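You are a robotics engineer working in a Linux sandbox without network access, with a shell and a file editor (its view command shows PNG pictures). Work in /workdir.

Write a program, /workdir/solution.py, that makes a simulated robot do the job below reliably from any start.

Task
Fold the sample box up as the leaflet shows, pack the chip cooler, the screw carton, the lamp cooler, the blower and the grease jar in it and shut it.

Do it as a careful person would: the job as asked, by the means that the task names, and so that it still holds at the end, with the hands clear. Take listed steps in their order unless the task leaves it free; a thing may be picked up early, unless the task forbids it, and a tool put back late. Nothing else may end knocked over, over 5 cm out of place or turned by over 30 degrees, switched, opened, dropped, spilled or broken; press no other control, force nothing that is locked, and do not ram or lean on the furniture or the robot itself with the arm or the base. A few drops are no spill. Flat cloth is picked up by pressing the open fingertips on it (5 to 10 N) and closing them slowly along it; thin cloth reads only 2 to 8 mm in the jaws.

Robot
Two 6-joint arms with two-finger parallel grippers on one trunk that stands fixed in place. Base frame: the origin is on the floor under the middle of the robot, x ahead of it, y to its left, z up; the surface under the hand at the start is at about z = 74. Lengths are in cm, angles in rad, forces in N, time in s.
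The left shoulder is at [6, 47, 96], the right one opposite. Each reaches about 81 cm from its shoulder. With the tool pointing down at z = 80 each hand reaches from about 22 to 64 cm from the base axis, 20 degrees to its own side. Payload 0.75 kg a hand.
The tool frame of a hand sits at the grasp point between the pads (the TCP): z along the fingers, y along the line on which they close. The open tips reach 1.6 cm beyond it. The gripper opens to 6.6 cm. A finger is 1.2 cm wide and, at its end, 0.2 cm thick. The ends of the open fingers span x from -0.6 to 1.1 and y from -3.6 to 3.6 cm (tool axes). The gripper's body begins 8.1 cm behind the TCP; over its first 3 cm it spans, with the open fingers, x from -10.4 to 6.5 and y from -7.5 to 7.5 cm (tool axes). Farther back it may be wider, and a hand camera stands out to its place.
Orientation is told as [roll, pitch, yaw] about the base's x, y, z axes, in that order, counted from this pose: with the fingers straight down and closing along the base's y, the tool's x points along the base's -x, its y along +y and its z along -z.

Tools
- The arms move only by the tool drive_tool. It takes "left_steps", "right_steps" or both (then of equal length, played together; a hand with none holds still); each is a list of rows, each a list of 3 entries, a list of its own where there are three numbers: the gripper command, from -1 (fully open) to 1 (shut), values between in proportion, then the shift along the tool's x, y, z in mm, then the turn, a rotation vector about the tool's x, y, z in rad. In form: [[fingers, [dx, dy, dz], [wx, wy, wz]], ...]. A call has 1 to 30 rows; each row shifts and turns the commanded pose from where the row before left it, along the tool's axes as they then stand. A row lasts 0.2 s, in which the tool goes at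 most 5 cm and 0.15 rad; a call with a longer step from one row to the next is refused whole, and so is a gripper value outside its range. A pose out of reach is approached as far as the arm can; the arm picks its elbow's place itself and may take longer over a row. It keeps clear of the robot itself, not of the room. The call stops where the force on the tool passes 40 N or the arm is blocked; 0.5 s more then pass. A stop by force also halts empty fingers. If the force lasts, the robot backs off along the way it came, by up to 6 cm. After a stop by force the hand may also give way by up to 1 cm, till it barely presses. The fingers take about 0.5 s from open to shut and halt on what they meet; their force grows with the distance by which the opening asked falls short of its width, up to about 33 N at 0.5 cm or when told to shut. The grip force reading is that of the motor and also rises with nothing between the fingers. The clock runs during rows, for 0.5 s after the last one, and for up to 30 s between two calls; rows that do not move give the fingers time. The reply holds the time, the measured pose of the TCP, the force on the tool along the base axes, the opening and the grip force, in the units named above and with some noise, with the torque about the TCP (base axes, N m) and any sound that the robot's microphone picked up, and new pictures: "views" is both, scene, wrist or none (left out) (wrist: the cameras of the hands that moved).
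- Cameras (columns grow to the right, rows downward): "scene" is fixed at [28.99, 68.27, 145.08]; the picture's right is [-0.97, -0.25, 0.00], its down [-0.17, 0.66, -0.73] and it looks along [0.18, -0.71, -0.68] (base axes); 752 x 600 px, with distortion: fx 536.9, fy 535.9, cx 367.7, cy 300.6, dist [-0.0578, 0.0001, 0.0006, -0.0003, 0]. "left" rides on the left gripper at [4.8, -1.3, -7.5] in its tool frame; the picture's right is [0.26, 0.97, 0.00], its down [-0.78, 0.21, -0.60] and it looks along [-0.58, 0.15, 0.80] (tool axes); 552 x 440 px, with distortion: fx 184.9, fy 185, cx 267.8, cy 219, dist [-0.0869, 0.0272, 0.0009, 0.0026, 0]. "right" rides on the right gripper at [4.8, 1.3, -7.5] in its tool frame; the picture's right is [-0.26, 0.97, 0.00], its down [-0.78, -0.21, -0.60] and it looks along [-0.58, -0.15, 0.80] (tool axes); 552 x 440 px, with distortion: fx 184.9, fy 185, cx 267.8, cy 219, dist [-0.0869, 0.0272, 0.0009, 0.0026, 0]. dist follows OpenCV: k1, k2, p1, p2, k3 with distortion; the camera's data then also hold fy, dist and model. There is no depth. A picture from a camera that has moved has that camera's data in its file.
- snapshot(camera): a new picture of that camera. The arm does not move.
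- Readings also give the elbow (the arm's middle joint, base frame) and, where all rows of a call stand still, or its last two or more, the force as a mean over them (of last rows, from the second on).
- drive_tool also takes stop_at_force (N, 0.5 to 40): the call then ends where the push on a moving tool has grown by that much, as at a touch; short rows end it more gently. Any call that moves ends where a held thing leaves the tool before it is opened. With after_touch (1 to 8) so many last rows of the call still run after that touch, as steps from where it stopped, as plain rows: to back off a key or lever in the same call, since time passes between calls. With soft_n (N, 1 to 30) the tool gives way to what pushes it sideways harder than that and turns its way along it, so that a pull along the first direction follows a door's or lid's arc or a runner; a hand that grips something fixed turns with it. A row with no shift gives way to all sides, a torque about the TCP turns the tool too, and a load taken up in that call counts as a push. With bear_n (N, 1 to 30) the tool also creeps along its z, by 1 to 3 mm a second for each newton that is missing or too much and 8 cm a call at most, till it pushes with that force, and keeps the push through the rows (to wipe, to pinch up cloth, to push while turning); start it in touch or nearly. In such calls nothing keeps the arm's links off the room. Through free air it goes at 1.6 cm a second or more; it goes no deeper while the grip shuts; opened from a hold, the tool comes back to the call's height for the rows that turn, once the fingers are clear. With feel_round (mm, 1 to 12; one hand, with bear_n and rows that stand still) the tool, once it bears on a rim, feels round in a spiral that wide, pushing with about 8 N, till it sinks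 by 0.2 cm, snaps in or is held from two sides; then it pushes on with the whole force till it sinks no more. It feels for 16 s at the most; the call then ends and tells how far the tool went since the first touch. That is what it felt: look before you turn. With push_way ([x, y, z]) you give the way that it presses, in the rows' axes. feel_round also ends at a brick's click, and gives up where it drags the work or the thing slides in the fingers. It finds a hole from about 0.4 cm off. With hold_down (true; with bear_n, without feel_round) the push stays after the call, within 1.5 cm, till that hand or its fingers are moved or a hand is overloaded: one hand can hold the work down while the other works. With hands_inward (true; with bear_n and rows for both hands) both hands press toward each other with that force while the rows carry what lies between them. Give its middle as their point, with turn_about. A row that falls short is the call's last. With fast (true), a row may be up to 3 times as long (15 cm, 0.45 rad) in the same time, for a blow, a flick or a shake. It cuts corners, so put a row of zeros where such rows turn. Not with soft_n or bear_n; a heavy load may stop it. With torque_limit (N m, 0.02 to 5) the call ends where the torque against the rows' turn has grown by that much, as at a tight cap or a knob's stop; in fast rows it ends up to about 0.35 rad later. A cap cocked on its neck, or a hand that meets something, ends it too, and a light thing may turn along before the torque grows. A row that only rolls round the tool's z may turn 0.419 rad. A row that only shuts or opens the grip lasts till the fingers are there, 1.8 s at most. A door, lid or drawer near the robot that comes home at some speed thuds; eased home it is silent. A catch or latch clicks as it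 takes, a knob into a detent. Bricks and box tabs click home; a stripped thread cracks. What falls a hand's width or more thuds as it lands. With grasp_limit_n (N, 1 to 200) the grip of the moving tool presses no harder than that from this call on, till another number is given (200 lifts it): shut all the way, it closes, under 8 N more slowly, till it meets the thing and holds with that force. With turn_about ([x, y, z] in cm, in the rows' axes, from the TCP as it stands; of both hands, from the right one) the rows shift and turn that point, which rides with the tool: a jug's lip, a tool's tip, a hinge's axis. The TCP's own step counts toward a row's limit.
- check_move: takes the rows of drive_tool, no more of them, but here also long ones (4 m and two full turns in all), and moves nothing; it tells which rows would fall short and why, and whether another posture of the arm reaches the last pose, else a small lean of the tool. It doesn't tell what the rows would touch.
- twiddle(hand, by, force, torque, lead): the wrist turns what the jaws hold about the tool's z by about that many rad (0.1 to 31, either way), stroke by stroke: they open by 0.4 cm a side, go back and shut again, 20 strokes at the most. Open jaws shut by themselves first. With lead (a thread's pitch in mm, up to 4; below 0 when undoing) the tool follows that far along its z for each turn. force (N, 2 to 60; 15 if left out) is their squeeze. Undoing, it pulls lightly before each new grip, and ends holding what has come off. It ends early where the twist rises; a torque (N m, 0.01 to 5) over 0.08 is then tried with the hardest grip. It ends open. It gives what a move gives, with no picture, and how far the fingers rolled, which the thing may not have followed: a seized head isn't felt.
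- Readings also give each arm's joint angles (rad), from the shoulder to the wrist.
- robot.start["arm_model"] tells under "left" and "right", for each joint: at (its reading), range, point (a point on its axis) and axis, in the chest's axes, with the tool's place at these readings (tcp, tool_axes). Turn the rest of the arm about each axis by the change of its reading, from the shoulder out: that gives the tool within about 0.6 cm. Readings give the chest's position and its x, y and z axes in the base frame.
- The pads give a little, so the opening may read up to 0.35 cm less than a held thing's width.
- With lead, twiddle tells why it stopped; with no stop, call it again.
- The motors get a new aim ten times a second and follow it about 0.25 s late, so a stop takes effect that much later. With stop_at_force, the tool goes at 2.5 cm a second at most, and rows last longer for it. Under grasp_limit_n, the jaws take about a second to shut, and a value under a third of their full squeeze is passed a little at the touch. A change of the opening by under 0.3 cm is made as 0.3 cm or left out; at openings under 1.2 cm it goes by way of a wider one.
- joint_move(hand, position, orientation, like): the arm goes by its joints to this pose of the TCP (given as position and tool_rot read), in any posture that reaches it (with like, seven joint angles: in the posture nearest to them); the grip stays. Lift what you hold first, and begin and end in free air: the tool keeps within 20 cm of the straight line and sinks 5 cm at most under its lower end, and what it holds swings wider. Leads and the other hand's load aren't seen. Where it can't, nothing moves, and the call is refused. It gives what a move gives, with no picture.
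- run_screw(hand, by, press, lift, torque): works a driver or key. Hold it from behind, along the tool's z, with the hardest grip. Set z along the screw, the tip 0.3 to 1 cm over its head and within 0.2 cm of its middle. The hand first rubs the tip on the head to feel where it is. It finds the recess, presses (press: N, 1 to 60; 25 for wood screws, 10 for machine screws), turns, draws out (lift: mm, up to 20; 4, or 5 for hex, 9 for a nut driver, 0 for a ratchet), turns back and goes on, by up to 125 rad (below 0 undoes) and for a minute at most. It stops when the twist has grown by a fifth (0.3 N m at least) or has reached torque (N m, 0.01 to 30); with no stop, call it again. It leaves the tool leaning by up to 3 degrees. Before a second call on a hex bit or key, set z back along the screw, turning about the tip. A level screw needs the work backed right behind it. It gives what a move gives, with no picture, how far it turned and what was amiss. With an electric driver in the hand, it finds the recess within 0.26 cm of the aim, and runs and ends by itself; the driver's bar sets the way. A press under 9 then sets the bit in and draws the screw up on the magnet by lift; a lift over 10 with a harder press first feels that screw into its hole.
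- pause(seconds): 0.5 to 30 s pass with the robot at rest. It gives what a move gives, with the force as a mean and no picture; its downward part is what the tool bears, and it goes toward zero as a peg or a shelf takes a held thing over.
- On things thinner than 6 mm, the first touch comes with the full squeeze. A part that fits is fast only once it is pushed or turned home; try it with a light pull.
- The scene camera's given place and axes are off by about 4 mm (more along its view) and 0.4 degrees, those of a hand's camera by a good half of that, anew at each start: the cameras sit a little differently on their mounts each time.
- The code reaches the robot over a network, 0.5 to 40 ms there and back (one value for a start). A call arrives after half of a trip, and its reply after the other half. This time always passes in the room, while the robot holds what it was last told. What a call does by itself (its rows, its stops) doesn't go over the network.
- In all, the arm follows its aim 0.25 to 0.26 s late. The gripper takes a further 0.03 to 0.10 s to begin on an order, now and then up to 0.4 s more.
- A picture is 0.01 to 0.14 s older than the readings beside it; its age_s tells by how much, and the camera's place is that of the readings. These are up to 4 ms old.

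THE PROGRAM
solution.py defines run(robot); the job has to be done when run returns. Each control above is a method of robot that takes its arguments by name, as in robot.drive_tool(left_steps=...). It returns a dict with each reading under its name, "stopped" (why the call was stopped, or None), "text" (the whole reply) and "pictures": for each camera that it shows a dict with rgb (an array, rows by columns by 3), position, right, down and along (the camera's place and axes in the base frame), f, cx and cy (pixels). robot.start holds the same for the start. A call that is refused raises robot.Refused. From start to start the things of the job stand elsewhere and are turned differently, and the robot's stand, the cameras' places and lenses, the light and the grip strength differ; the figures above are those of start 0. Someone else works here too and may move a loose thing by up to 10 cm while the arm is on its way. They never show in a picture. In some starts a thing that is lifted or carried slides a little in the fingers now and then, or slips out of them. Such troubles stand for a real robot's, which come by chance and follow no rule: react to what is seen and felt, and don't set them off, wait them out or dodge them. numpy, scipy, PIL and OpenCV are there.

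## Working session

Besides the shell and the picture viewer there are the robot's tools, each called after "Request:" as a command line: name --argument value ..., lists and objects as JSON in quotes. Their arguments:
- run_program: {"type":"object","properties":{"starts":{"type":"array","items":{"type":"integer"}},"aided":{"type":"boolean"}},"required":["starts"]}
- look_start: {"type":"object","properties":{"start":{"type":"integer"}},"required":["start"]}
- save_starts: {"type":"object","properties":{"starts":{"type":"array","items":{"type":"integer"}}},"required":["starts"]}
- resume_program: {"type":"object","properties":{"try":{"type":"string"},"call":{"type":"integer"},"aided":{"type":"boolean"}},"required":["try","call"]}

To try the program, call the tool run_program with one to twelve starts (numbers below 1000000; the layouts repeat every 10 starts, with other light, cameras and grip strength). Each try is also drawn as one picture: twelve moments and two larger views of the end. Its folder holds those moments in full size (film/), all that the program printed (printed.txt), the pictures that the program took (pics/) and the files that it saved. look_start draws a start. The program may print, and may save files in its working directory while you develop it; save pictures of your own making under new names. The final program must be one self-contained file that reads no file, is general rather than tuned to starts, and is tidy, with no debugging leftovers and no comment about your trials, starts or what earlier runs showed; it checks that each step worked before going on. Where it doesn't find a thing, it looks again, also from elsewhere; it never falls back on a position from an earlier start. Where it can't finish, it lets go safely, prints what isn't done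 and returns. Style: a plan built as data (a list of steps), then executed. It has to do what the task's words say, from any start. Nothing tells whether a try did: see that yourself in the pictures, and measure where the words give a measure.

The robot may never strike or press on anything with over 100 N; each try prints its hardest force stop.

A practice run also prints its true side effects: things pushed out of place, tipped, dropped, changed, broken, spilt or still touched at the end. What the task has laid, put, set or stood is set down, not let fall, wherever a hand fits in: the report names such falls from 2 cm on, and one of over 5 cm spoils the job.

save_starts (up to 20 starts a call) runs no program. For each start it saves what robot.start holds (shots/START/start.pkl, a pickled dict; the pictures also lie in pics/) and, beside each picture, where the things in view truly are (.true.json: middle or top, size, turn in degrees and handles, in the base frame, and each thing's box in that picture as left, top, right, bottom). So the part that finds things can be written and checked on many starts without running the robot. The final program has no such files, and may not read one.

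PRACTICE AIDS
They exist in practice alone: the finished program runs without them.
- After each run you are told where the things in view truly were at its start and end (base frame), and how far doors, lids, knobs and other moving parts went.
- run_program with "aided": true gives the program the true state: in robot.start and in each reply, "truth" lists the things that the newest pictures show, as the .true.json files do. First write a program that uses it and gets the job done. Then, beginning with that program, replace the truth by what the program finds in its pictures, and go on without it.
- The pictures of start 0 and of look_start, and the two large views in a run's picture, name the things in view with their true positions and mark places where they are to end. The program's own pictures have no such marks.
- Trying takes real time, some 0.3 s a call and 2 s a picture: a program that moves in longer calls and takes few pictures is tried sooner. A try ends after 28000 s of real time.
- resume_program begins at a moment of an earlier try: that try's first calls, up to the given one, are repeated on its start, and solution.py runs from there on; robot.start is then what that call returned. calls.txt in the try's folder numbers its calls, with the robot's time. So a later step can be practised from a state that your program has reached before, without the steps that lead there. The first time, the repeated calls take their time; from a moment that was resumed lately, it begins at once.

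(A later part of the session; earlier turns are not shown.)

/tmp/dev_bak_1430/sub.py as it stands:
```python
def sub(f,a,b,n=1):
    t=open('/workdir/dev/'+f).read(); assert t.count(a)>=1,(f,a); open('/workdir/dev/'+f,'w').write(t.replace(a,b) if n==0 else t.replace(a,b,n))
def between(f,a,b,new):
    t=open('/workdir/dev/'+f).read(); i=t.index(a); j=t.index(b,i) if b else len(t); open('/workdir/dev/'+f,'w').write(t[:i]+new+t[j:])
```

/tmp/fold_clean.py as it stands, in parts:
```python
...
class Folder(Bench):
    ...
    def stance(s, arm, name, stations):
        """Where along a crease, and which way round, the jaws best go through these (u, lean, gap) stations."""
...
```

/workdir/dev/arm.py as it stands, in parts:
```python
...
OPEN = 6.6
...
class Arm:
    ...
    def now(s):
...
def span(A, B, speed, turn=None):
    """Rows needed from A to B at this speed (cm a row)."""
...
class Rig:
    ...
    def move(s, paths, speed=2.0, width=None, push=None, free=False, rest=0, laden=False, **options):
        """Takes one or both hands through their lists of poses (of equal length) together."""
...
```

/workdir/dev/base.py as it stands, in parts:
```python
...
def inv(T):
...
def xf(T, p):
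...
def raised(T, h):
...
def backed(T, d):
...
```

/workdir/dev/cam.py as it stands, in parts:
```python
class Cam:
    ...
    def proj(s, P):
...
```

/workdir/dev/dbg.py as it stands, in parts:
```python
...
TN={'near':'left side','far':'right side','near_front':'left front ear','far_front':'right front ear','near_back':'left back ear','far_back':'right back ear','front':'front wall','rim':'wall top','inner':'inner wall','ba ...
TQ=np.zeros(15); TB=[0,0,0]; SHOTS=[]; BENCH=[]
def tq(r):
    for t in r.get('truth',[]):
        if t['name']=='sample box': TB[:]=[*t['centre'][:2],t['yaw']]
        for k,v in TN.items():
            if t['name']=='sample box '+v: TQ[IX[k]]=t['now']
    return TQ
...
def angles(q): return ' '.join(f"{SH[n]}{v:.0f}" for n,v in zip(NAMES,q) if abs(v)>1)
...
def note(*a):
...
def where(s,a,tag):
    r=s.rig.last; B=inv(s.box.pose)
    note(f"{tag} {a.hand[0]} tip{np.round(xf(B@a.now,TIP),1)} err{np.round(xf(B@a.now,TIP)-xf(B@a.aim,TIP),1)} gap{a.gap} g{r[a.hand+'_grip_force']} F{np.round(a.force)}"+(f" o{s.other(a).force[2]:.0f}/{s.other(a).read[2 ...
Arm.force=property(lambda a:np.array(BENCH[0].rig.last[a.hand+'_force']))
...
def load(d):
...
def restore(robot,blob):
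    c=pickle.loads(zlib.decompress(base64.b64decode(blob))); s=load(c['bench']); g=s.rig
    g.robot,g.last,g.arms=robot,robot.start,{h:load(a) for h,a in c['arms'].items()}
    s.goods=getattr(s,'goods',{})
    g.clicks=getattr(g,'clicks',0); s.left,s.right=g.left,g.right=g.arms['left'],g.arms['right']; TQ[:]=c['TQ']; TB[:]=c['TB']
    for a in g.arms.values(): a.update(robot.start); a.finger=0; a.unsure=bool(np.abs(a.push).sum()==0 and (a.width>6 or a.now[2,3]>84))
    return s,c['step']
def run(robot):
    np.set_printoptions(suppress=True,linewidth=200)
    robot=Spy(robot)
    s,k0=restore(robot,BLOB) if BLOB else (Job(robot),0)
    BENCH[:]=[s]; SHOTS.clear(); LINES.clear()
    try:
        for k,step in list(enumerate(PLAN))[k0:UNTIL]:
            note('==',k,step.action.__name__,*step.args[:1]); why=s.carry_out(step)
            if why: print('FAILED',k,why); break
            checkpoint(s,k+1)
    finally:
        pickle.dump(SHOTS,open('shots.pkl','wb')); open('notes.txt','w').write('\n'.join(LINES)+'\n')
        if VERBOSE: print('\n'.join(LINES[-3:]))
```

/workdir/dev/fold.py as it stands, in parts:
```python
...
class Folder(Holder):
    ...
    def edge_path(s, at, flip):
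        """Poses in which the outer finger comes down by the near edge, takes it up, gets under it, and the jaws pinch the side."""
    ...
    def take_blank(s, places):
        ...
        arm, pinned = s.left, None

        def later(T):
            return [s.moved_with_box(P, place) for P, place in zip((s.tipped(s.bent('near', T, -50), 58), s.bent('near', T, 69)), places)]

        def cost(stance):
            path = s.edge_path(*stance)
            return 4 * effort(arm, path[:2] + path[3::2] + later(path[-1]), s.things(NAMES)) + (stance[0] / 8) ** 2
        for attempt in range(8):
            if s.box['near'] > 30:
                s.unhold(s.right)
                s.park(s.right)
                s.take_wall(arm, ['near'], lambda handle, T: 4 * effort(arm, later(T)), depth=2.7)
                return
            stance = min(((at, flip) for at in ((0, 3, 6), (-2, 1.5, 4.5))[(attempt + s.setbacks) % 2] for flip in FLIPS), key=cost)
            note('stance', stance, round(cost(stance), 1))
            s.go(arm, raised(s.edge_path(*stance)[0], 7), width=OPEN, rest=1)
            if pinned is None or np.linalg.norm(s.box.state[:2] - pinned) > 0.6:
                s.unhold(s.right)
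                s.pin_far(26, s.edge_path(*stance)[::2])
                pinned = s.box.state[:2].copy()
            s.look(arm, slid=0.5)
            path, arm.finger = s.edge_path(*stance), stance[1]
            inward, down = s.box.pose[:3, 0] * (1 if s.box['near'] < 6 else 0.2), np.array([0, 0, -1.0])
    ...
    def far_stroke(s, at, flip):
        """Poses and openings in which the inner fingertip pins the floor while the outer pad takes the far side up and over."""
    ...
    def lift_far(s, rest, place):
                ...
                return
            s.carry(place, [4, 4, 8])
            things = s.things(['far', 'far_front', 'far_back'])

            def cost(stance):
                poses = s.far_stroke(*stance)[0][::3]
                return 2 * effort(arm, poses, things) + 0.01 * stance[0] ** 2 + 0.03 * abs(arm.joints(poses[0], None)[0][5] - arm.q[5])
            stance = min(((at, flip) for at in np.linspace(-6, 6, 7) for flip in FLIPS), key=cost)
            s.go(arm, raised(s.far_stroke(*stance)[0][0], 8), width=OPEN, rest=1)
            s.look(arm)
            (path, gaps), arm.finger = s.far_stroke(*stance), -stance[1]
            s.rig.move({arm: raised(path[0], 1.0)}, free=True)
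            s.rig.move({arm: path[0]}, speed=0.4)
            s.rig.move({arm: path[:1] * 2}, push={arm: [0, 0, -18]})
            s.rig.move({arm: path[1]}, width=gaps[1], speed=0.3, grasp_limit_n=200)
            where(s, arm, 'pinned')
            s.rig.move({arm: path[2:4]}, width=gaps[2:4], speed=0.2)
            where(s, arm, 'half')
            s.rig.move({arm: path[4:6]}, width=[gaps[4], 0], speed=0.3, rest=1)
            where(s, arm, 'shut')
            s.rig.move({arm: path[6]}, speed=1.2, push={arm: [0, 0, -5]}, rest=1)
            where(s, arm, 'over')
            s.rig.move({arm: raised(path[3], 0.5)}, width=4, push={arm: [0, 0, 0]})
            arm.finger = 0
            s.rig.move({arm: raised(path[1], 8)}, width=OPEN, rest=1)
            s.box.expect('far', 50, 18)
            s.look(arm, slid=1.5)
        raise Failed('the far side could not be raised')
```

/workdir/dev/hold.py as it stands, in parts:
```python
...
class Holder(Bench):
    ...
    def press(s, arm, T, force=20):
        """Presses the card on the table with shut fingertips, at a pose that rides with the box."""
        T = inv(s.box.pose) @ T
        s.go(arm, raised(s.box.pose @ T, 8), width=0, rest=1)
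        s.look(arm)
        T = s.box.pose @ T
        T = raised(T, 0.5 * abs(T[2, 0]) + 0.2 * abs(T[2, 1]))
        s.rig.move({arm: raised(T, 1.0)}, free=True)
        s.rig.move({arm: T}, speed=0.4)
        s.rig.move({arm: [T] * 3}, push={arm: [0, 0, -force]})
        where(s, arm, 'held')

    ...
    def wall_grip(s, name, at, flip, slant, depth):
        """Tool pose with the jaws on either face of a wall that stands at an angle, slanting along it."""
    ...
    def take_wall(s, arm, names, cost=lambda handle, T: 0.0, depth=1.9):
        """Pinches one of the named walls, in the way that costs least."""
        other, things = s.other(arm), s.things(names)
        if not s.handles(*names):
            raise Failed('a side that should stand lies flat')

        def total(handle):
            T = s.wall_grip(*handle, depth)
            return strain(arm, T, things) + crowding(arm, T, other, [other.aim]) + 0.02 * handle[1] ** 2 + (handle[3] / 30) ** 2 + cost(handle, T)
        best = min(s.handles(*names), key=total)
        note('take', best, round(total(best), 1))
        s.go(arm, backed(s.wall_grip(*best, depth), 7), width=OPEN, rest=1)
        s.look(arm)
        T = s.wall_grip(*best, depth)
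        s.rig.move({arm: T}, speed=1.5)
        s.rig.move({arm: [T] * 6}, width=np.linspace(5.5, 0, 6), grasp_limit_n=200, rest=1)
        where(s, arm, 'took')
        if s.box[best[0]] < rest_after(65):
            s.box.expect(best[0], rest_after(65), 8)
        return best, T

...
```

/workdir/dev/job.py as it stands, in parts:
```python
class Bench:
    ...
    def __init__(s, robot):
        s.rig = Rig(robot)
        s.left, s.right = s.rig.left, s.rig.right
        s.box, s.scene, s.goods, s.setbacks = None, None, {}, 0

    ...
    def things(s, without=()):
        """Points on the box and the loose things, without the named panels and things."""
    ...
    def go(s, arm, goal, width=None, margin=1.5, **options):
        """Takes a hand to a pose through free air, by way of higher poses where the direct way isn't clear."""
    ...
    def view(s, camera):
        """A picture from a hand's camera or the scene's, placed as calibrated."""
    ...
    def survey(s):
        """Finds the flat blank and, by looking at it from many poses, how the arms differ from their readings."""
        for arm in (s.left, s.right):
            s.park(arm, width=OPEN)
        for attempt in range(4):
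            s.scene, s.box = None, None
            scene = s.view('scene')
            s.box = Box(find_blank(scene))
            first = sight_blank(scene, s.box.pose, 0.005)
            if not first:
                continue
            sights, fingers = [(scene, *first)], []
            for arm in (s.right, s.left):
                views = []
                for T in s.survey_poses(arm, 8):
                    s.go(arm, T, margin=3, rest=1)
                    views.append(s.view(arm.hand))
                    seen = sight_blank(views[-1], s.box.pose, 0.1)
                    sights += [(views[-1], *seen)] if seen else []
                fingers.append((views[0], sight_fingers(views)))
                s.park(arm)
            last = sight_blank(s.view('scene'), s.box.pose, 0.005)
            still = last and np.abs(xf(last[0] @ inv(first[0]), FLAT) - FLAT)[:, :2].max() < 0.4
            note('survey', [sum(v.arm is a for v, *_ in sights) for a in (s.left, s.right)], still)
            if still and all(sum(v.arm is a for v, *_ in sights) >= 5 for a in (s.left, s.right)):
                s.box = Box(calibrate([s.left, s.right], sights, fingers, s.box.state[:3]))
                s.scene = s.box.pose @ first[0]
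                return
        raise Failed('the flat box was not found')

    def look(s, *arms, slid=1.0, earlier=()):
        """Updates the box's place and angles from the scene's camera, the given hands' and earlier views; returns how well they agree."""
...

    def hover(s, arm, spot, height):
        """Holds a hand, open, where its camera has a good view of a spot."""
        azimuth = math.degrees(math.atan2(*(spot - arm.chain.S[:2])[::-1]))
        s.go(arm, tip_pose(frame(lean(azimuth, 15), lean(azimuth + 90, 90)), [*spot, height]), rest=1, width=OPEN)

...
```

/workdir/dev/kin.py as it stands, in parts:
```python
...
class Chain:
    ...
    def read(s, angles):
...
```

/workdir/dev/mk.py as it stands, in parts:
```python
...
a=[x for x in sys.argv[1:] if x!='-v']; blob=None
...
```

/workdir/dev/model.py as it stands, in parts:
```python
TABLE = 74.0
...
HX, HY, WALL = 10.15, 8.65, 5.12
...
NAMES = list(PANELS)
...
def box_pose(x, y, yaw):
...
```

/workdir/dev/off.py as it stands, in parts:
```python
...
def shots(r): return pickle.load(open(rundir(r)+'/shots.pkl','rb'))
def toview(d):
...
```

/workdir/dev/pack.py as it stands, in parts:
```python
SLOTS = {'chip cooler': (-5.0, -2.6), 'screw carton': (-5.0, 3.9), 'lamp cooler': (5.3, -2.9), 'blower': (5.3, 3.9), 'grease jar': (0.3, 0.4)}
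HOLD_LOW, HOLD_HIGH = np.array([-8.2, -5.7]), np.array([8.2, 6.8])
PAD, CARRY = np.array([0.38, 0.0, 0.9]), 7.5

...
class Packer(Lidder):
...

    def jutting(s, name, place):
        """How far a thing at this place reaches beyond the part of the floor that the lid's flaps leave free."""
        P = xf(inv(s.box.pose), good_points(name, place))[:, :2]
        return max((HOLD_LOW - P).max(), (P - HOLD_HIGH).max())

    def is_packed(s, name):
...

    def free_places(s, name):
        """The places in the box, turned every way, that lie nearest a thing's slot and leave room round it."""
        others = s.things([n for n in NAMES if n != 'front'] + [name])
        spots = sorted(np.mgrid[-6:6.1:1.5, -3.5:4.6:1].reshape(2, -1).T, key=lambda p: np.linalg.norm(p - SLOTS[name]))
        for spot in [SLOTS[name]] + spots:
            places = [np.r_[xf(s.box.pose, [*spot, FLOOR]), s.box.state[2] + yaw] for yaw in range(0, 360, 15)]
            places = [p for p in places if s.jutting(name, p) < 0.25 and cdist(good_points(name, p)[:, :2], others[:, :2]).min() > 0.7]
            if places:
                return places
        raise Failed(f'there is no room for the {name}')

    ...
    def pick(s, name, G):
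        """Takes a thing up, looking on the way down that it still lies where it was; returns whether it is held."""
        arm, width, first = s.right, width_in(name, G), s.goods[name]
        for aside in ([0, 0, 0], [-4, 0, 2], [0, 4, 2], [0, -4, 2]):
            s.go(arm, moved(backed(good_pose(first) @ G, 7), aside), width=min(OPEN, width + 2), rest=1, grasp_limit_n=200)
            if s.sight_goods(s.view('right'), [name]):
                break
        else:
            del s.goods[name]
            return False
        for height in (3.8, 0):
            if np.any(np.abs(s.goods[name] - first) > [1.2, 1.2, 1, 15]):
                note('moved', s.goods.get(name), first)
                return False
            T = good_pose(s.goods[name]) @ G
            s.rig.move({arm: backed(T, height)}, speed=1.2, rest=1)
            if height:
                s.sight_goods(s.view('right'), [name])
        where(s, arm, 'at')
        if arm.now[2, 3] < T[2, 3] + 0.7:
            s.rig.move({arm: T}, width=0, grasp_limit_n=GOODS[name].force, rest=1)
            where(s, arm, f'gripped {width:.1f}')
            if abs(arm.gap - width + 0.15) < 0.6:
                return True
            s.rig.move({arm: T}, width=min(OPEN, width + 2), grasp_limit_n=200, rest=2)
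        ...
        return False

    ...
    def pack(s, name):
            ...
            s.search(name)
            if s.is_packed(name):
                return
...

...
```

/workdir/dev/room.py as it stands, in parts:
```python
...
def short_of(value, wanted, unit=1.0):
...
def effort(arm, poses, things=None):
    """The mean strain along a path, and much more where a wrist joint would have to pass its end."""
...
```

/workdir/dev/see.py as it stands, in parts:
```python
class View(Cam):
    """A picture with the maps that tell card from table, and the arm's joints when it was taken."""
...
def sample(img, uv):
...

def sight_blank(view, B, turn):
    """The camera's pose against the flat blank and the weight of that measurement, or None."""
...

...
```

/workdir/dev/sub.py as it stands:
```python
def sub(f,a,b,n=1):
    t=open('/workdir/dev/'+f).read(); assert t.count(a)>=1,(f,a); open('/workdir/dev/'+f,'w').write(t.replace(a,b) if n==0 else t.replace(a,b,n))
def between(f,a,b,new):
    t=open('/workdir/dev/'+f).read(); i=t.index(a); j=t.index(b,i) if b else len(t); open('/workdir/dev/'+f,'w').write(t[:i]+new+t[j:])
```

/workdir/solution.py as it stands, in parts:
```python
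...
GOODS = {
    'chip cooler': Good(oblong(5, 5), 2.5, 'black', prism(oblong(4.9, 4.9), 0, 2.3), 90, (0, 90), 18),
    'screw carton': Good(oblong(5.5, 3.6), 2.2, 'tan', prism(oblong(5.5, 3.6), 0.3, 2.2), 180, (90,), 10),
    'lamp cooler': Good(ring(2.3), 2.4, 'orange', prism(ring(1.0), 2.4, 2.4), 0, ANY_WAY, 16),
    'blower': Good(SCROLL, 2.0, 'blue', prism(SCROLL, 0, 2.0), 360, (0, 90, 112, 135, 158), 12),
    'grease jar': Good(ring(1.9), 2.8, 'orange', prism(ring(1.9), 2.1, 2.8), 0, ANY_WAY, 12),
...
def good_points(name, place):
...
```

View /tmp/leaf.png

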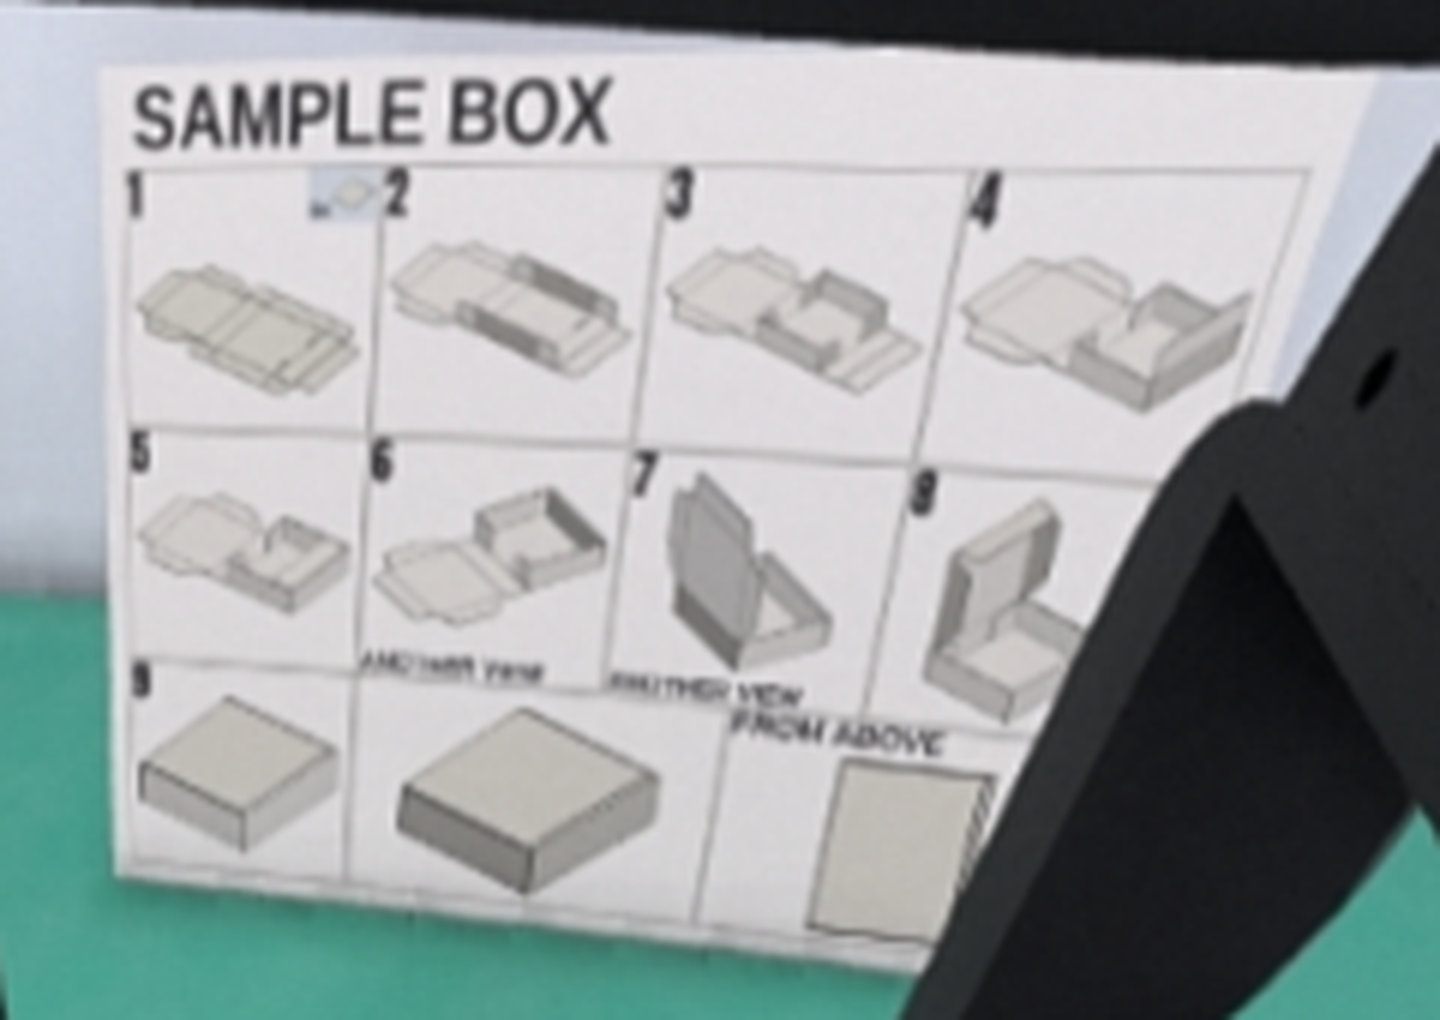

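```bash
cd /workdir/dev; awk '$2>128 && $2<138' ../runs/109_start19/calls.txt; W=150 ./nn 109_start29 2 3 | head -24; for s in 16 26; do W=150 ./nn 109_start$s 2 3 | grep -E "stance|lifted|wedged|scooped|pinch"; done; grep -h -E " (pinned|half|shut|over) l" ../runs/109_*/notes.txt | sed -E 's/.* (pinned|half|shut|over) .*(F\[[^]]*\]).*/\1 \2/' | sort | awk '{printf "%s; ",$0}' | sed 's/  */ /g' | cut -c1-1500
```

```text
55 128.6 s drive_tool
56 128.7 s snapshot
57 128.7 s snapshot
58 130.3 s drive_tool
59 131.4 s drive_tool
60 132.5 s drive_tool
61 133.2 s drive_tool
62 135.1 s drive_tool
63 135.8 s joint_move
64 136.6 s joint_move
65 137.9 s drive_tool
127 == 2 crease_far (41, 9, -22)
127 stance (3, -1) 2.2
132 press right 0.4 tilt 20 gap 2.7
137 look0 275 0.82 | d[0.1 -0.3 -0.1] 
141 held r tip[11.6 -7.1 0.4] err[0.1 -0.1 0.] gap0.0 g25.5 F[10. 7. 22.] [42.6 2.2 -15.] 
141 look1 414 1.00 | d[-0.1 -0.3 -0.4] 
148 lifted l tip[-10.6 3.3 6.2] err[1. 0.3 0.6] gap6.6 g0.0 F[7. -11. -7.] o23/75.72 [42.6 2.2 -15.] 
150 wedged l tip[-10.2 3.3 6.6] err[0.8 0.3 0.5] gap6.6 g0.0 F[3. -6. -6.] o25/75.72 [42.6 2.2 -15.] 
151 scooped l tip[-9.1 3. 10.3] err[0. -0. 0.] gap6.6 g0.2 F[5. -11. -6.] o20/75.73 [42.6 2.2 -15.] 
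154 pinch l tip[-10.1 2.9 10.6] err[0.1 -0.1 0.2] gap0.0 g25.5 F[6. -10. -8.] o18/75.74 [42.6 2.2 -15.] 
157 look2 473 1.00 n5 | d[-0.1 -0.3 -0.5] 
157 stance (4.5, -1) 2.2
158 look3 490 0.99 n3 | d[-0.1 -0.3 -0.5] 
166 lifted l tip[-11.4 4.8 5.7] err[0.2 0.3 0.1] gap6.6 g1.0 F[0. -5. -8.] o20/75.73 n3 f10 F2 K2 [42.9 2.2 -15.] 
167 wedged l tip[-11.3 4.8 5.9] err[-0.3 0.3 -0.2] gap6.6 g0.3 F[-5. -5. -4.] o23/75.70 n5 f10 F2 K3 [42.9 2.2 -16.] 
169 scooped l tip[-9.1 4.5 10.3] err[0.1 -0. 0.] gap6.58 g0.1 F[5. -11. -6.] o19/75.75 n8 [42.9 2.3 -16.] 
171 pinch l tip[-10.1 4.5 10.4] err[0.1 -0. 0.] gap0.0 g26.2 F[6. -11. -7.] o21/75.75 n8 [42.9 2.3 -16.] 
174 look4 528 1.00 n7 | d[-0.1 -0.2 -0.6] n8
174 stance (3, -1) 2.2
176 look5 446 1.00 n9 | d[-0.2 -0.2 -0.8] n8
184 lifted l tip[-11.2 3.1 5.8] err[0.1 0.1 -0.1] gap6.6 g0.5 F[5. -11. -8.] o22/75.74 n14 f9 F2 K2 [43. 2.3 -16.] 
185 wedged l tip[-10.9 3.1 6.6] err[-0.1 0.1 -0.2] gap6.6 g0.2 F[3. -8. -6.] o26/75.71 n18 f10 F2 K3 [43. 2.3 -16.] 
187 scooped l tip[-9. 2.8 10.7] err[-0.3 -0.2 -0.2] gap6.6 g0.1 F[5. -11. -7.] o24/75.73 n19 f19 F4 K4 [43.4 2.2 -16.] 
189 pinch l tip[-9.6 3. 10.7] err[0.6 -0. 0.3] gap0.2 g32.9 F[17. -19. -6.] o25/75.77 n20 f25 fF1 F5 K4 [43.8 2. -16.] 
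106 stance (3, -1) 2.1
128 lifted l tip[-11.6 3.3 5.5] err[-0. 0.3 -0.1] gap6.6 g0.2 F[-1. -7. -6.] o17/75.75 n3 f9 F2 K3 [46.3 6.7 -12.] 
129 wedged l tip[-11.6 3.3 5.6] err[-0.6 0.3 -0.5] gap6.6 g0.3 F[-7. -4. -3.] o19/75.71 n6 f9 F2 K3 [46.3 6.7 -12.] 
130 scooped l tip[-9.1 3.1 10.3] err[-0. 0.1 0.1] gap6.6 g0.2 F[6. -11. -6.] o15/75.75 n12 [46.1 6.7 -12.] 
133 pinch l tip[-10.1 3.1 10.5] err[0.1 0.1 0.1] gap0.0 g25.8 F[6. -10. -4.] o15/75.75 n12 [46.1 6.7 -12.] 
136 stance (4.5, -1) 2.2
145 lifted l tip[-10.9 4.6 6.] err[0.1 0.1 0.1] gap6.58 g0.9 F[6. -10. -7.] o17/75.76 n18 f10 F2 K3 [46.3 6.7 -12.] 
147 wedged l tip[-10.6 4.7 7.3] err[0. 0.2 -0.] gap6.58 g0.2 F[6. -8. -9.] o20/75.76 n19 f12 F2 K4 [46.4 6.7 -12.] 
149 scooped l tip[-8.8 4.5 11.2] err[-0.3 -0. -0.1] gap6.6 g0.3 F[5. -10. -7.] o18/75.76 n26 f20 F3 K5 [46.7 6.6 -12.] 
151 pinch l tip[-9.8 4.6 10.6] err[0.4 0.1 0.3] gap0.18 g32.6 F[16. -17. -4.] o19/75.78 n20 f26 F4 K6 [47. 6.5 -12.] 
110 stance (3, -1) 2.1
130 lifted l tip[-11.7 3.3 5.5] err[-0.1 0.3 -0.2] gap6.6 g0.2 F[-2. -6. -6.] o16/75.74 n4 f10 F2 K3 [46.3 6.7 -12.] 
132 wedged l tip[-11.6 3.3 5.6] err[-0.6 0.3 -0.5] gap6.6 g0.2 F[-9. -0. -3.] o19/75.74 n10 f8 F2 K2 [46.3 6.7 -12.] 
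134 scooped l tip[-9.2 3. 10.3] err[-0.1 0. 0.1] gap6.6 g0.0 F[6. -11. -6.] o18/75.77 n10 [46.2 6.8 -12.] 
136 pinch l tip[-10.2 3.1 10.6] err[-0. 0.1 0.2] gap0.0 g25.4 F[6. -12. -5.] o18/75.76 n10 [46.2 6.8 -12.] 
139 stance (4.5, -1) 2.2
148 lifted l tip[-11. 4.6 5.9] err[-0.1 0.1 -0.1] gap6.6 g0.4 F[6. -8. -7.] o17/75.76 n20 f9 F2 K3 [46.3 6.7 -12.] 
150 wedged l tip[-10.7 4.6 7.3] err[-0.2 0.1 -0.1] gap6.6 g1.0 F[6. -8. -6.] o20/75.76 n21 f12 F2 K4 [46.4 6.7 -12.] 
152 scooped l tip[-8.8 4.4 11.2] err[-0.3 -0.1 -0.1] gap6.6 g0.3 F[6. -11. -6.] o17/75.78 n22 f21 F3 K5 [46.8 6.6 -12.] 
154 pinch l tip[-9.9 4.7 10.6] err[0.3 0.2 0.2] gap0.19 g33.0 F[17. -18. -5.] o20/75.78 n20 f26 F3 K5 [47. 6.6 -11.] 
half F[ 1. 1. 10.]; half F[ 3. -0. -8.]; half F[ 4. -2. -8.]; half F[ 5. -1. -8.]; half F[ 6. -0. -7.]; half F[ 6. -1. -8.]; half F[ 7. -1. -8.]; half F[ 7. -2. -7.]; half F[ 8. -2. 7.]; half F[-3. 1. -9.]; half F[-3. 2. -8.]; half F[-3. 2. -8.]; half F[-4. 1. -7.]; half F[-4. 3. 14.]; half F[-5. 2. -9.]; half F[-5. 2. -9.]; half F[-5. 3. -8.]; half F[-6. 2. -7.]; half F[11. -2. -8.]; half F[12. -4. 11.]; half F[18. -7. 11.]; half F[19. -7. 12.]; half F[20. -7. 9.]; half F[21. -6. 10.]; over F[ 1. -1. 5.]; over F[ 2. -0. 4.]; over F[ 2. -1. 7.]; over F[ 4. -5. 0.]; over F[ 5. -2. 1.]; over F[ 5. -7. 2.]; over F[ 6. -5. -4.]; over F[ 7. -8. 4.]; over F[ 7. -9. 0.]; over F[-0. -0. 8.]; over F[-0. -0. 9.]; over F[-1. 0. 8.]; over F[-2. -0. 8.]; over F[-5. 3. 4.]; over F[-5. 3. 5.]; over F[-6. 3. 4.]; over F[-6. 3. 4.]; over F[-6. 4. 4.]; over F[-6. 4. 4.]; over F[-7. 2. 4.]; over F[-7. 3. 4.]; over F[0. 0. 8.]; over F[10. -9. -1.]; over F[12. -9. -4.]; pinned F[ 22. -10. 8.]; pinned F[ 22. -10. 10.]; pinned F[17. -6. 10.]; pinned F[17. -6. 13.]; pinned F[17. -8. 11.]; pinned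 F[19. -7. 10.]; pinned F[19. -8. 10.]; pinned F[21. -6. 10.]; shut F[ 2. -3. 20.]; shut F[ 6. -3. 16.]; shut F[ 8. -5. 13.]; shut F[10. -5. 13.]; shut F[12. -7. 12.]; shut F[13. -6. 13.]; shut F[13. -7. 14.]; shut F[16. -8. 12.]; 
```

```bash
cd /workdir/dev; cat off.py | head -40; cat > /tmp/t.py <<'E'
import sys; sys.path.insert(0,'/workdir/dev')
from off import *
import pickle
ims=[]
for st in (0,9,3,19):
    r=pickle.load(open(f'/workdir/shots/{st}/start.pkl','rb')); v=View(r['pictures']['scene'])
    X,Y=np.meshgrid(np.arange(15,45,0.1),np.arange(40,-40,-0.1))
    uv=v.proj(np.stack([X,Y,X*0+74],-1)).astype(np.float32)
    im=cv2.remap(v.rgb,uv[...,0],uv[...,1],cv2.INTER_LINEAR).copy()
    for x in (20,25,30,35): cv2.line(im,((x-15)*10,0),((x-15)*10,30),(255,0,0),1); cv2.line(im,((x-15)*10,770),((x-15)*10,800),(255,0,0),1)
    ims.append(im)
cv2.imwrite('/tmp/m.png',np.hstack(ims)[...,::-1])
E
python3 /tmp/t.py
```

```text
import os
HERE=os.path.dirname(os.path.abspath(__file__))
for f in open(HERE+'/parts.txt').read().split(): exec(compile(open(HERE+'/'+f+'.py').read(),f+'.py','exec'))
import pickle,time,json,sys,glob
from PIL import Image
np.set_printoptions(linewidth=200,suppress=True,precision=2)
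def note(*a): print(*a)
def draw(sight,F,k=2):
    v=sight.view; im=cv2.resize(v.rgb,None,fx=k,fy=k,interpolation=cv2.INTER_CUBIC)
    def dots(uv,c):
        for p in uv:
            if np.all(np.abs(p)<3000): cv2.circle(im,(int((p[0]+.5)*k),int((p[1]+.5)*k)),1,c,-1)
    for i,P in enumerate(OUTLINES):
        Q=np.array([[*(a+(b-a)*t),0] for a,b in sides_of(P)[:len(P)] for t in np.linspace(0,1,14)]); uv,ok=v.sees(xf(F[i],Q)); dots(uv[ok],(255,0,255))
    m=np.abs(sight.misses(F))<2; n=len(sight.edge)
    e=v.proj(sight.eye+sight.edge*20); dots(e[m[:n]],(0,0,255)); dots(e[~m[:n]],(255,0,0))
    b=v.proj(sight.eye+sight.brown*20); dots(b[m[n:]],(0,255,255)); dots(b[~m[n:]],(255,255,0))
    return im
def sheet(ims,out='/tmp/m.png',cols=2,w=700):
    h=int(w*.8); rows=(len(ims)+cols-1)//cols; M=np.zeros((rows*h,cols*w,3),np.uint8)
    for j,im in enumerate(ims): M[j//cols*h:j//cols*h+h,j%cols*w:j%cols*w+w]=cv2.resize(im,(w,h),interpolation=cv2.INTER_AREA)
    Image.fromarray(M).save(out)
def rundir(r): return glob.glob(f'{HERE}/../runs/{r}*')[0]
def shots(r): return pickle.load(open(rundir(r)+'/shots.pkl','rb'))
def toview(d):
    T,K=d['T'],d['K']
    return View(dict(rgb=cv2.imdecode(d['png'],1),right=T[:3,0],down=T[:3,1],along=T[:3,2],position=T[:3,3],f=K[0,0],fy=K[1,1],cx=K[0,2],cy=K[1,2],dist=d['d']))
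class Fake:
    def __init__(s,k=0): s.start=pickle.load(open(f'{HERE}/../shots/{k}/start.pkl','rb'))
```

View /tmp/m.png

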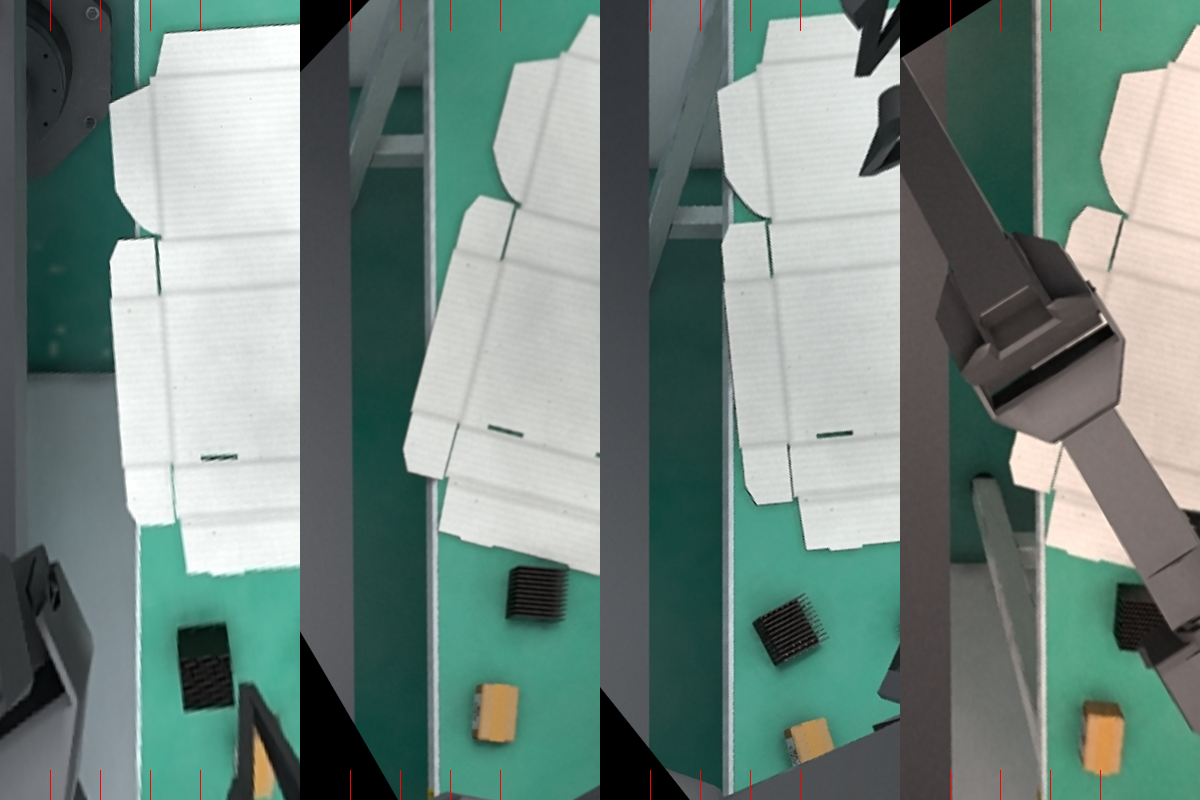

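```bash
cd /workdir/dev; cat > /tmp/t.py <<'E'
import sys; sys.path.insert(0,'/workdir/dev')
from off import *
for d in sorted(glob.glob('/workdir/runs/102_*')+glob.glob('/workdir/runs/109_*')):
    S=pickle.load(open(d+'/shots.pkl','rb')); out=[]
    v=toview(S[-1]['views'][0])
    for y0 in (-35,-20,20):
        X,Y=np.meshgrid(np.arange(24,34,0.05),np.arange(y0-4,y0+4,0.5))
        uv=v.proj(np.stack([X,Y,X*0+74],-1)); w=np.median(sample(v.rgb[...,0].astype(float),uv),0)
        g=np.gradient(w); out+=[round(X[0,g.argmax()],1),round(X[0,g.argmin()],1)]
    print(d[-12:],np.array(out),np.round(v.T[:3,3]))
E
python3 /tmp/t.py
```

```text
s/102_start1 [27.8 28.2 27.7 28.2 27.7 28.2] [ 22.  65. 148.]
s/102_start2 [28.4 28.8 28.3 28.8 28.2 28.7] [ 28.  68. 145.]
s/102_start4 [28.6 29.  28.5 28.9 28.2 28.6] [ 31.  71. 146.]
s/102_start5 [28.7 29.2 28.7 29.1 28.5 28.9] [ 31.  71. 145.]
s/102_start7 [28.3 28.8 28.3 28.8 28.2 30.2] [ 20.  64. 148.]
s/102_start8 [27.4 27.9 27.4 28.  27.4 28. ] [ -4. -40. 161.]
/109_start10 [27.  27.9 27.3 27.8 27.3 27.7] [  8.  -9. 173.]
/109_start13 [28.4 28.9 28.3 28.9 26.5 28.8] [ 23.  63. 152.]
/109_start16 [27.9 28.5 28.  28.5 28.  28.5] [ 10.  47. 165.]
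/109_start19 [28.1 28.6 28.1 28.6 28.1 28.6] [  4.  63. 192.]
/109_start20 [27.3 27.8 27.3 27.8 27.3 27.8] [ 17.  65. 145.]
/109_start23 [28.2 28.7 28.3 28.8 28.4 28.9] [ 24.  56. 159.]
/109_start26 [27.9 28.3 27.9 28.3 28.  28.5] [ 18. -24. 177.]
/109_start29 [27.9 28.4 28.  28.4 26.1 24.5] [ 30.  67. 151.]
```

```bash
cd /workdir/dev; cat > /tmp/e.py <<'E'
from sub import *
sub('see.py',"def sight_blank(",'''def find_table_edge(view):
    """The x at which the table's bright near edge runs."""
    X, Y = np.meshgrid(np.arange(24, 33, 0.1), np.arange(-50, -20))
    return X[0, np.median(np.diff(sample(view.white, view.proj(np.dstack([X, Y, 0 * X + TABLE])))), 0).argmax()]


def sight_blank(''')
sub('job.py',"s.box, s.scene, s.goods, s.setbacks = None, None, {}, 0","s.box, s.scene, s.table_edge, s.goods, s.setbacks = None, None, None, {}, 0")
sub('job.py',"""                s.scene = s.box.pose @ first[0]
""","""                s.scene = s.box.pose @ first[0]
                s.table_edge = find_table_edge(s.view('scene'))
""")
sub('fold.py',"""            path = s.edge_path(*stance)
            return 4 * effort(arm, path[:2] + path[3::2] + later(path[-1]), s.things(NAMES)) + (stance[0] / 8) ** 2
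""","""            path, inset = s.edge_path(*stance), xf(s.box.pose, [-HX - WALL, stance[0], 0])[0] - s.table_edge
            table_in_way = short_of(abs(inset - 0.7), 1.2, 0.4)
            return 4 * effort(arm, path[:2] + path[3::2] + later(path[-1]), s.things(NAMES)) + (stance[0] / 8) ** 2 + table_in_way
""")
sub('fold.py',"((0, 3, 6), (-2, 1.5, 4.5))","((-3, 0, 3, 6), (-1.5, 1.5, 4.5))")
sub('fold.py',"note('stance', stance, round(cost(stance), 1))","note('stance', stance, round(cost(stance), 1), s.table_edge)")
sub('fold.py',"""            s.rig.move({arm: raised(path[3], 0.5)}, width=4, push={arm: [0, 0, 0]})
""","""            s.rig.move({arm: raised(path[5], 0.5)}, speed=1.0, push={arm: [0, 0, 0]})
            s.rig.move({arm: raised(path[3], 1.0)}, width=4, speed=0.6)
""")
sub('fold.py',"""            s.go(arm, raised(s.far_stroke(*stance)[0][0], 8), width=OPEN, rest=1)
            s.look(arm)
""","""            s.approach(arm, raised(s.far_stroke(*stance)[0][0], 8), OPEN)
""")
sub('hold.py',"""        s.go(arm, raised(s.box.pose @ T, 8), width=0, rest=1)
        s.look(arm)
""","""        s.approach(arm, raised(s.box.pose @ T, 8), 0)
""")
sub('hold.py',"""        s.go(arm, backed(s.wall_grip(*best, depth), 7), width=OPEN, rest=1)
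        s.look(arm)
""","""        s.approach(arm, backed(s.wall_grip(*best, depth), 7), OPEN)
""")
sub('job.py',"    def hover(s,",'''    def approach(s, arm, T, width):
        """Takes a hand to a pose by the box and looks from there; it follows the box if that is found elsewhere."""
        T = inv(s.box.pose) @ T
        for attempt in range(3):
            s.go(arm, s.box.pose @ T, width=width, rest=1)
            s.look(arm)
            if span(arm.aim, s.box.pose @ T, 2.0, 0.2) < 1:
                return

    def hover(s,''')
sub('pack.py',"HOLD_LOW, HOLD_HIGH = np.array([-8.2, -5.7]), np.array([8.2, 6.8])\n","""# The part of the floor (lowest and highest x, y) on which things are put, and that which the lid's flaps leave free.
AIMED, ALLOWED = np.array([[-8.45, -5.95], [8.45, 7.05]]), np.array([[-9.0, -6.5], [9.0, 8.1]])
""")
between('pack.py',"    def jutting(s","    def free_places(",'''    def lies_in(s, zone, name, place):
        P = xf(inv(s.box.pose), good_points(name, place))[:, :2]
        return np.all((zone[0] < P) & (P < zone[1]))

''')
sub('pack.py',"s.jutting(name, p) < 0.25 and","s.lies_in(AIMED, name, p) and")
sub('pack.py',"if s.is_packed(name):","if s.lies_in(ALLOWED, name, s.goods[name]):")
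sub('pack.py',"> [1.2, 1.2, 1, 15])","> [1.2, 1.2, 1, 25])")
sub('pack.py',"for attempt in range(8):\n            s.search","for attempt in range(10):\n            s.search")
sub('dbg.py',"s.goods=getattr(s,'goods',{})","s.goods=getattr(s,'goods',{}); s.table_edge=getattr(s,'table_edge',28.0)")
E
python3 - <<'E'
import sys; sys.path.insert(0,'/workdir/dev'); exec(open('/tmp/e.py').read())
E
cat > /tmp/t.py <<'E'
import sys; sys.path.insert(0,'/workdir/dev')
from off import *
for d in sorted(glob.glob('/workdir/runs/102_*')+glob.glob('/workdir/runs/109_*')):
    S=pickle.load(open(d+'/shots.pkl','rb'))
    print(d[-8:],round(find_table_edge(toview(S[-1]['views'][0])),1),end='; ')
E
python3 /tmp/t.py; grep -n "is_packed\|jutting\|HOLD_" *.py
```

```text
2_start1 27.7; 2_start2 28.2; 2_start4 28.4; 2_start5 28.7; 2_start7 28.2; 2_start8 27.3; _start10 27.3; _start13 28.2; _start16 27.8; _start19 28.0; _start20 27.1; _start23 28.0; _start26 27.8; _start29 27.9; 
```

```bash
cd /workdir/dev; python3 - <<'E'
from sub import *
sub('dbg.py',"        if t['name']=='sample box': TB","        if t['name'] in GOODS: TG[t['name']]=t\n        if t['name']=='sample box': TB")
sub('dbg.py',"TQ=np.zeros(15);","TG={}; TQ=np.zeros(15);")
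sub('dbg.py',"    finally:\n","    finally:\n        note('END',angles(TQ),'|',*[f\"{n[:2]}{np.round(xf(inv(box_pose(*TB)),t['centre']),1)}\" for n,t in TG.items()])\n")
sub('dbg.py',"    note(f\"{tag} {a.hand[0]} tip","    if tag[:4] in('carr','grip','at'): tag+=' '+str([(np.round(t['centre'],1).tolist(),t.get('tilt')) for t in TG.values() if np.hypot(*(np.array(t['centre'][:2])-a.now[:2,3]))<3][:1])\n    note(f\"{tag} {a.hand[0]} tip")
E
cat > sm <<'E'
#!/usr/bin/env python3
"""sm RUN: one line a start: steps that were unusual, and the end state"""
import sys,glob,re
USUAL=dict(zip(range(23),[130,25,70,32,25,35,24,60,60,14,62,80,46,78,62,28,34,36,33,33,33,12,92]))
for d in sorted(glob.glob(f'/workdir/runs/{sys.argv[1]}*')):
    L=open(d+'/notes.txt').read().splitlines(); out=[]; steps=[(i,l) for i,l in enumerate(L) if ' == ' in l]
    for (i,l),(j,m) in zip(steps,steps[1:]+[(len(L),L[-1])]):
        k=int(l.split()[2]); st=sum(x.split()[1]=='STOP' for x in L[i:j] if 'left the tool' not in x)
        sb=sum('SETBACK' in x for x in L[i:j]); sl=sum('left the tool' in x for x in L[i:j])*(15<k<22 or k<4); mv=sum(x.split()[1]=='moved' for x in L[i:j]); t=int(m.split()[0])-int(l.split()[0])
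        if st+sb+sl+mv or t>USUAL[k]: out.append(f"{k}:{t}"+'!'*st+'#'*sb+'~'*sl+'>'*mv)
    p=open(d+'/printed.txt').read().strip().splitlines(); e=L[-1]; g=re.findall(r'\[([^]]*)\]',e.split('|')[-1]); g=[[float(x) for x in a.split()] for a in g]
    print(d.split('_')[-1],' '.join(out),'|',' '.join(re.findall(r'\b(?:K|L|nW|fW|T)-?\d+',e.split('|')[0])),'in',sum(abs(a[0])<9 and abs(a[1])<7 and a[2]<2 for a in g),p[-1][:90] if p else '')
E
./mk.py 99
```

```text
(no output)
```

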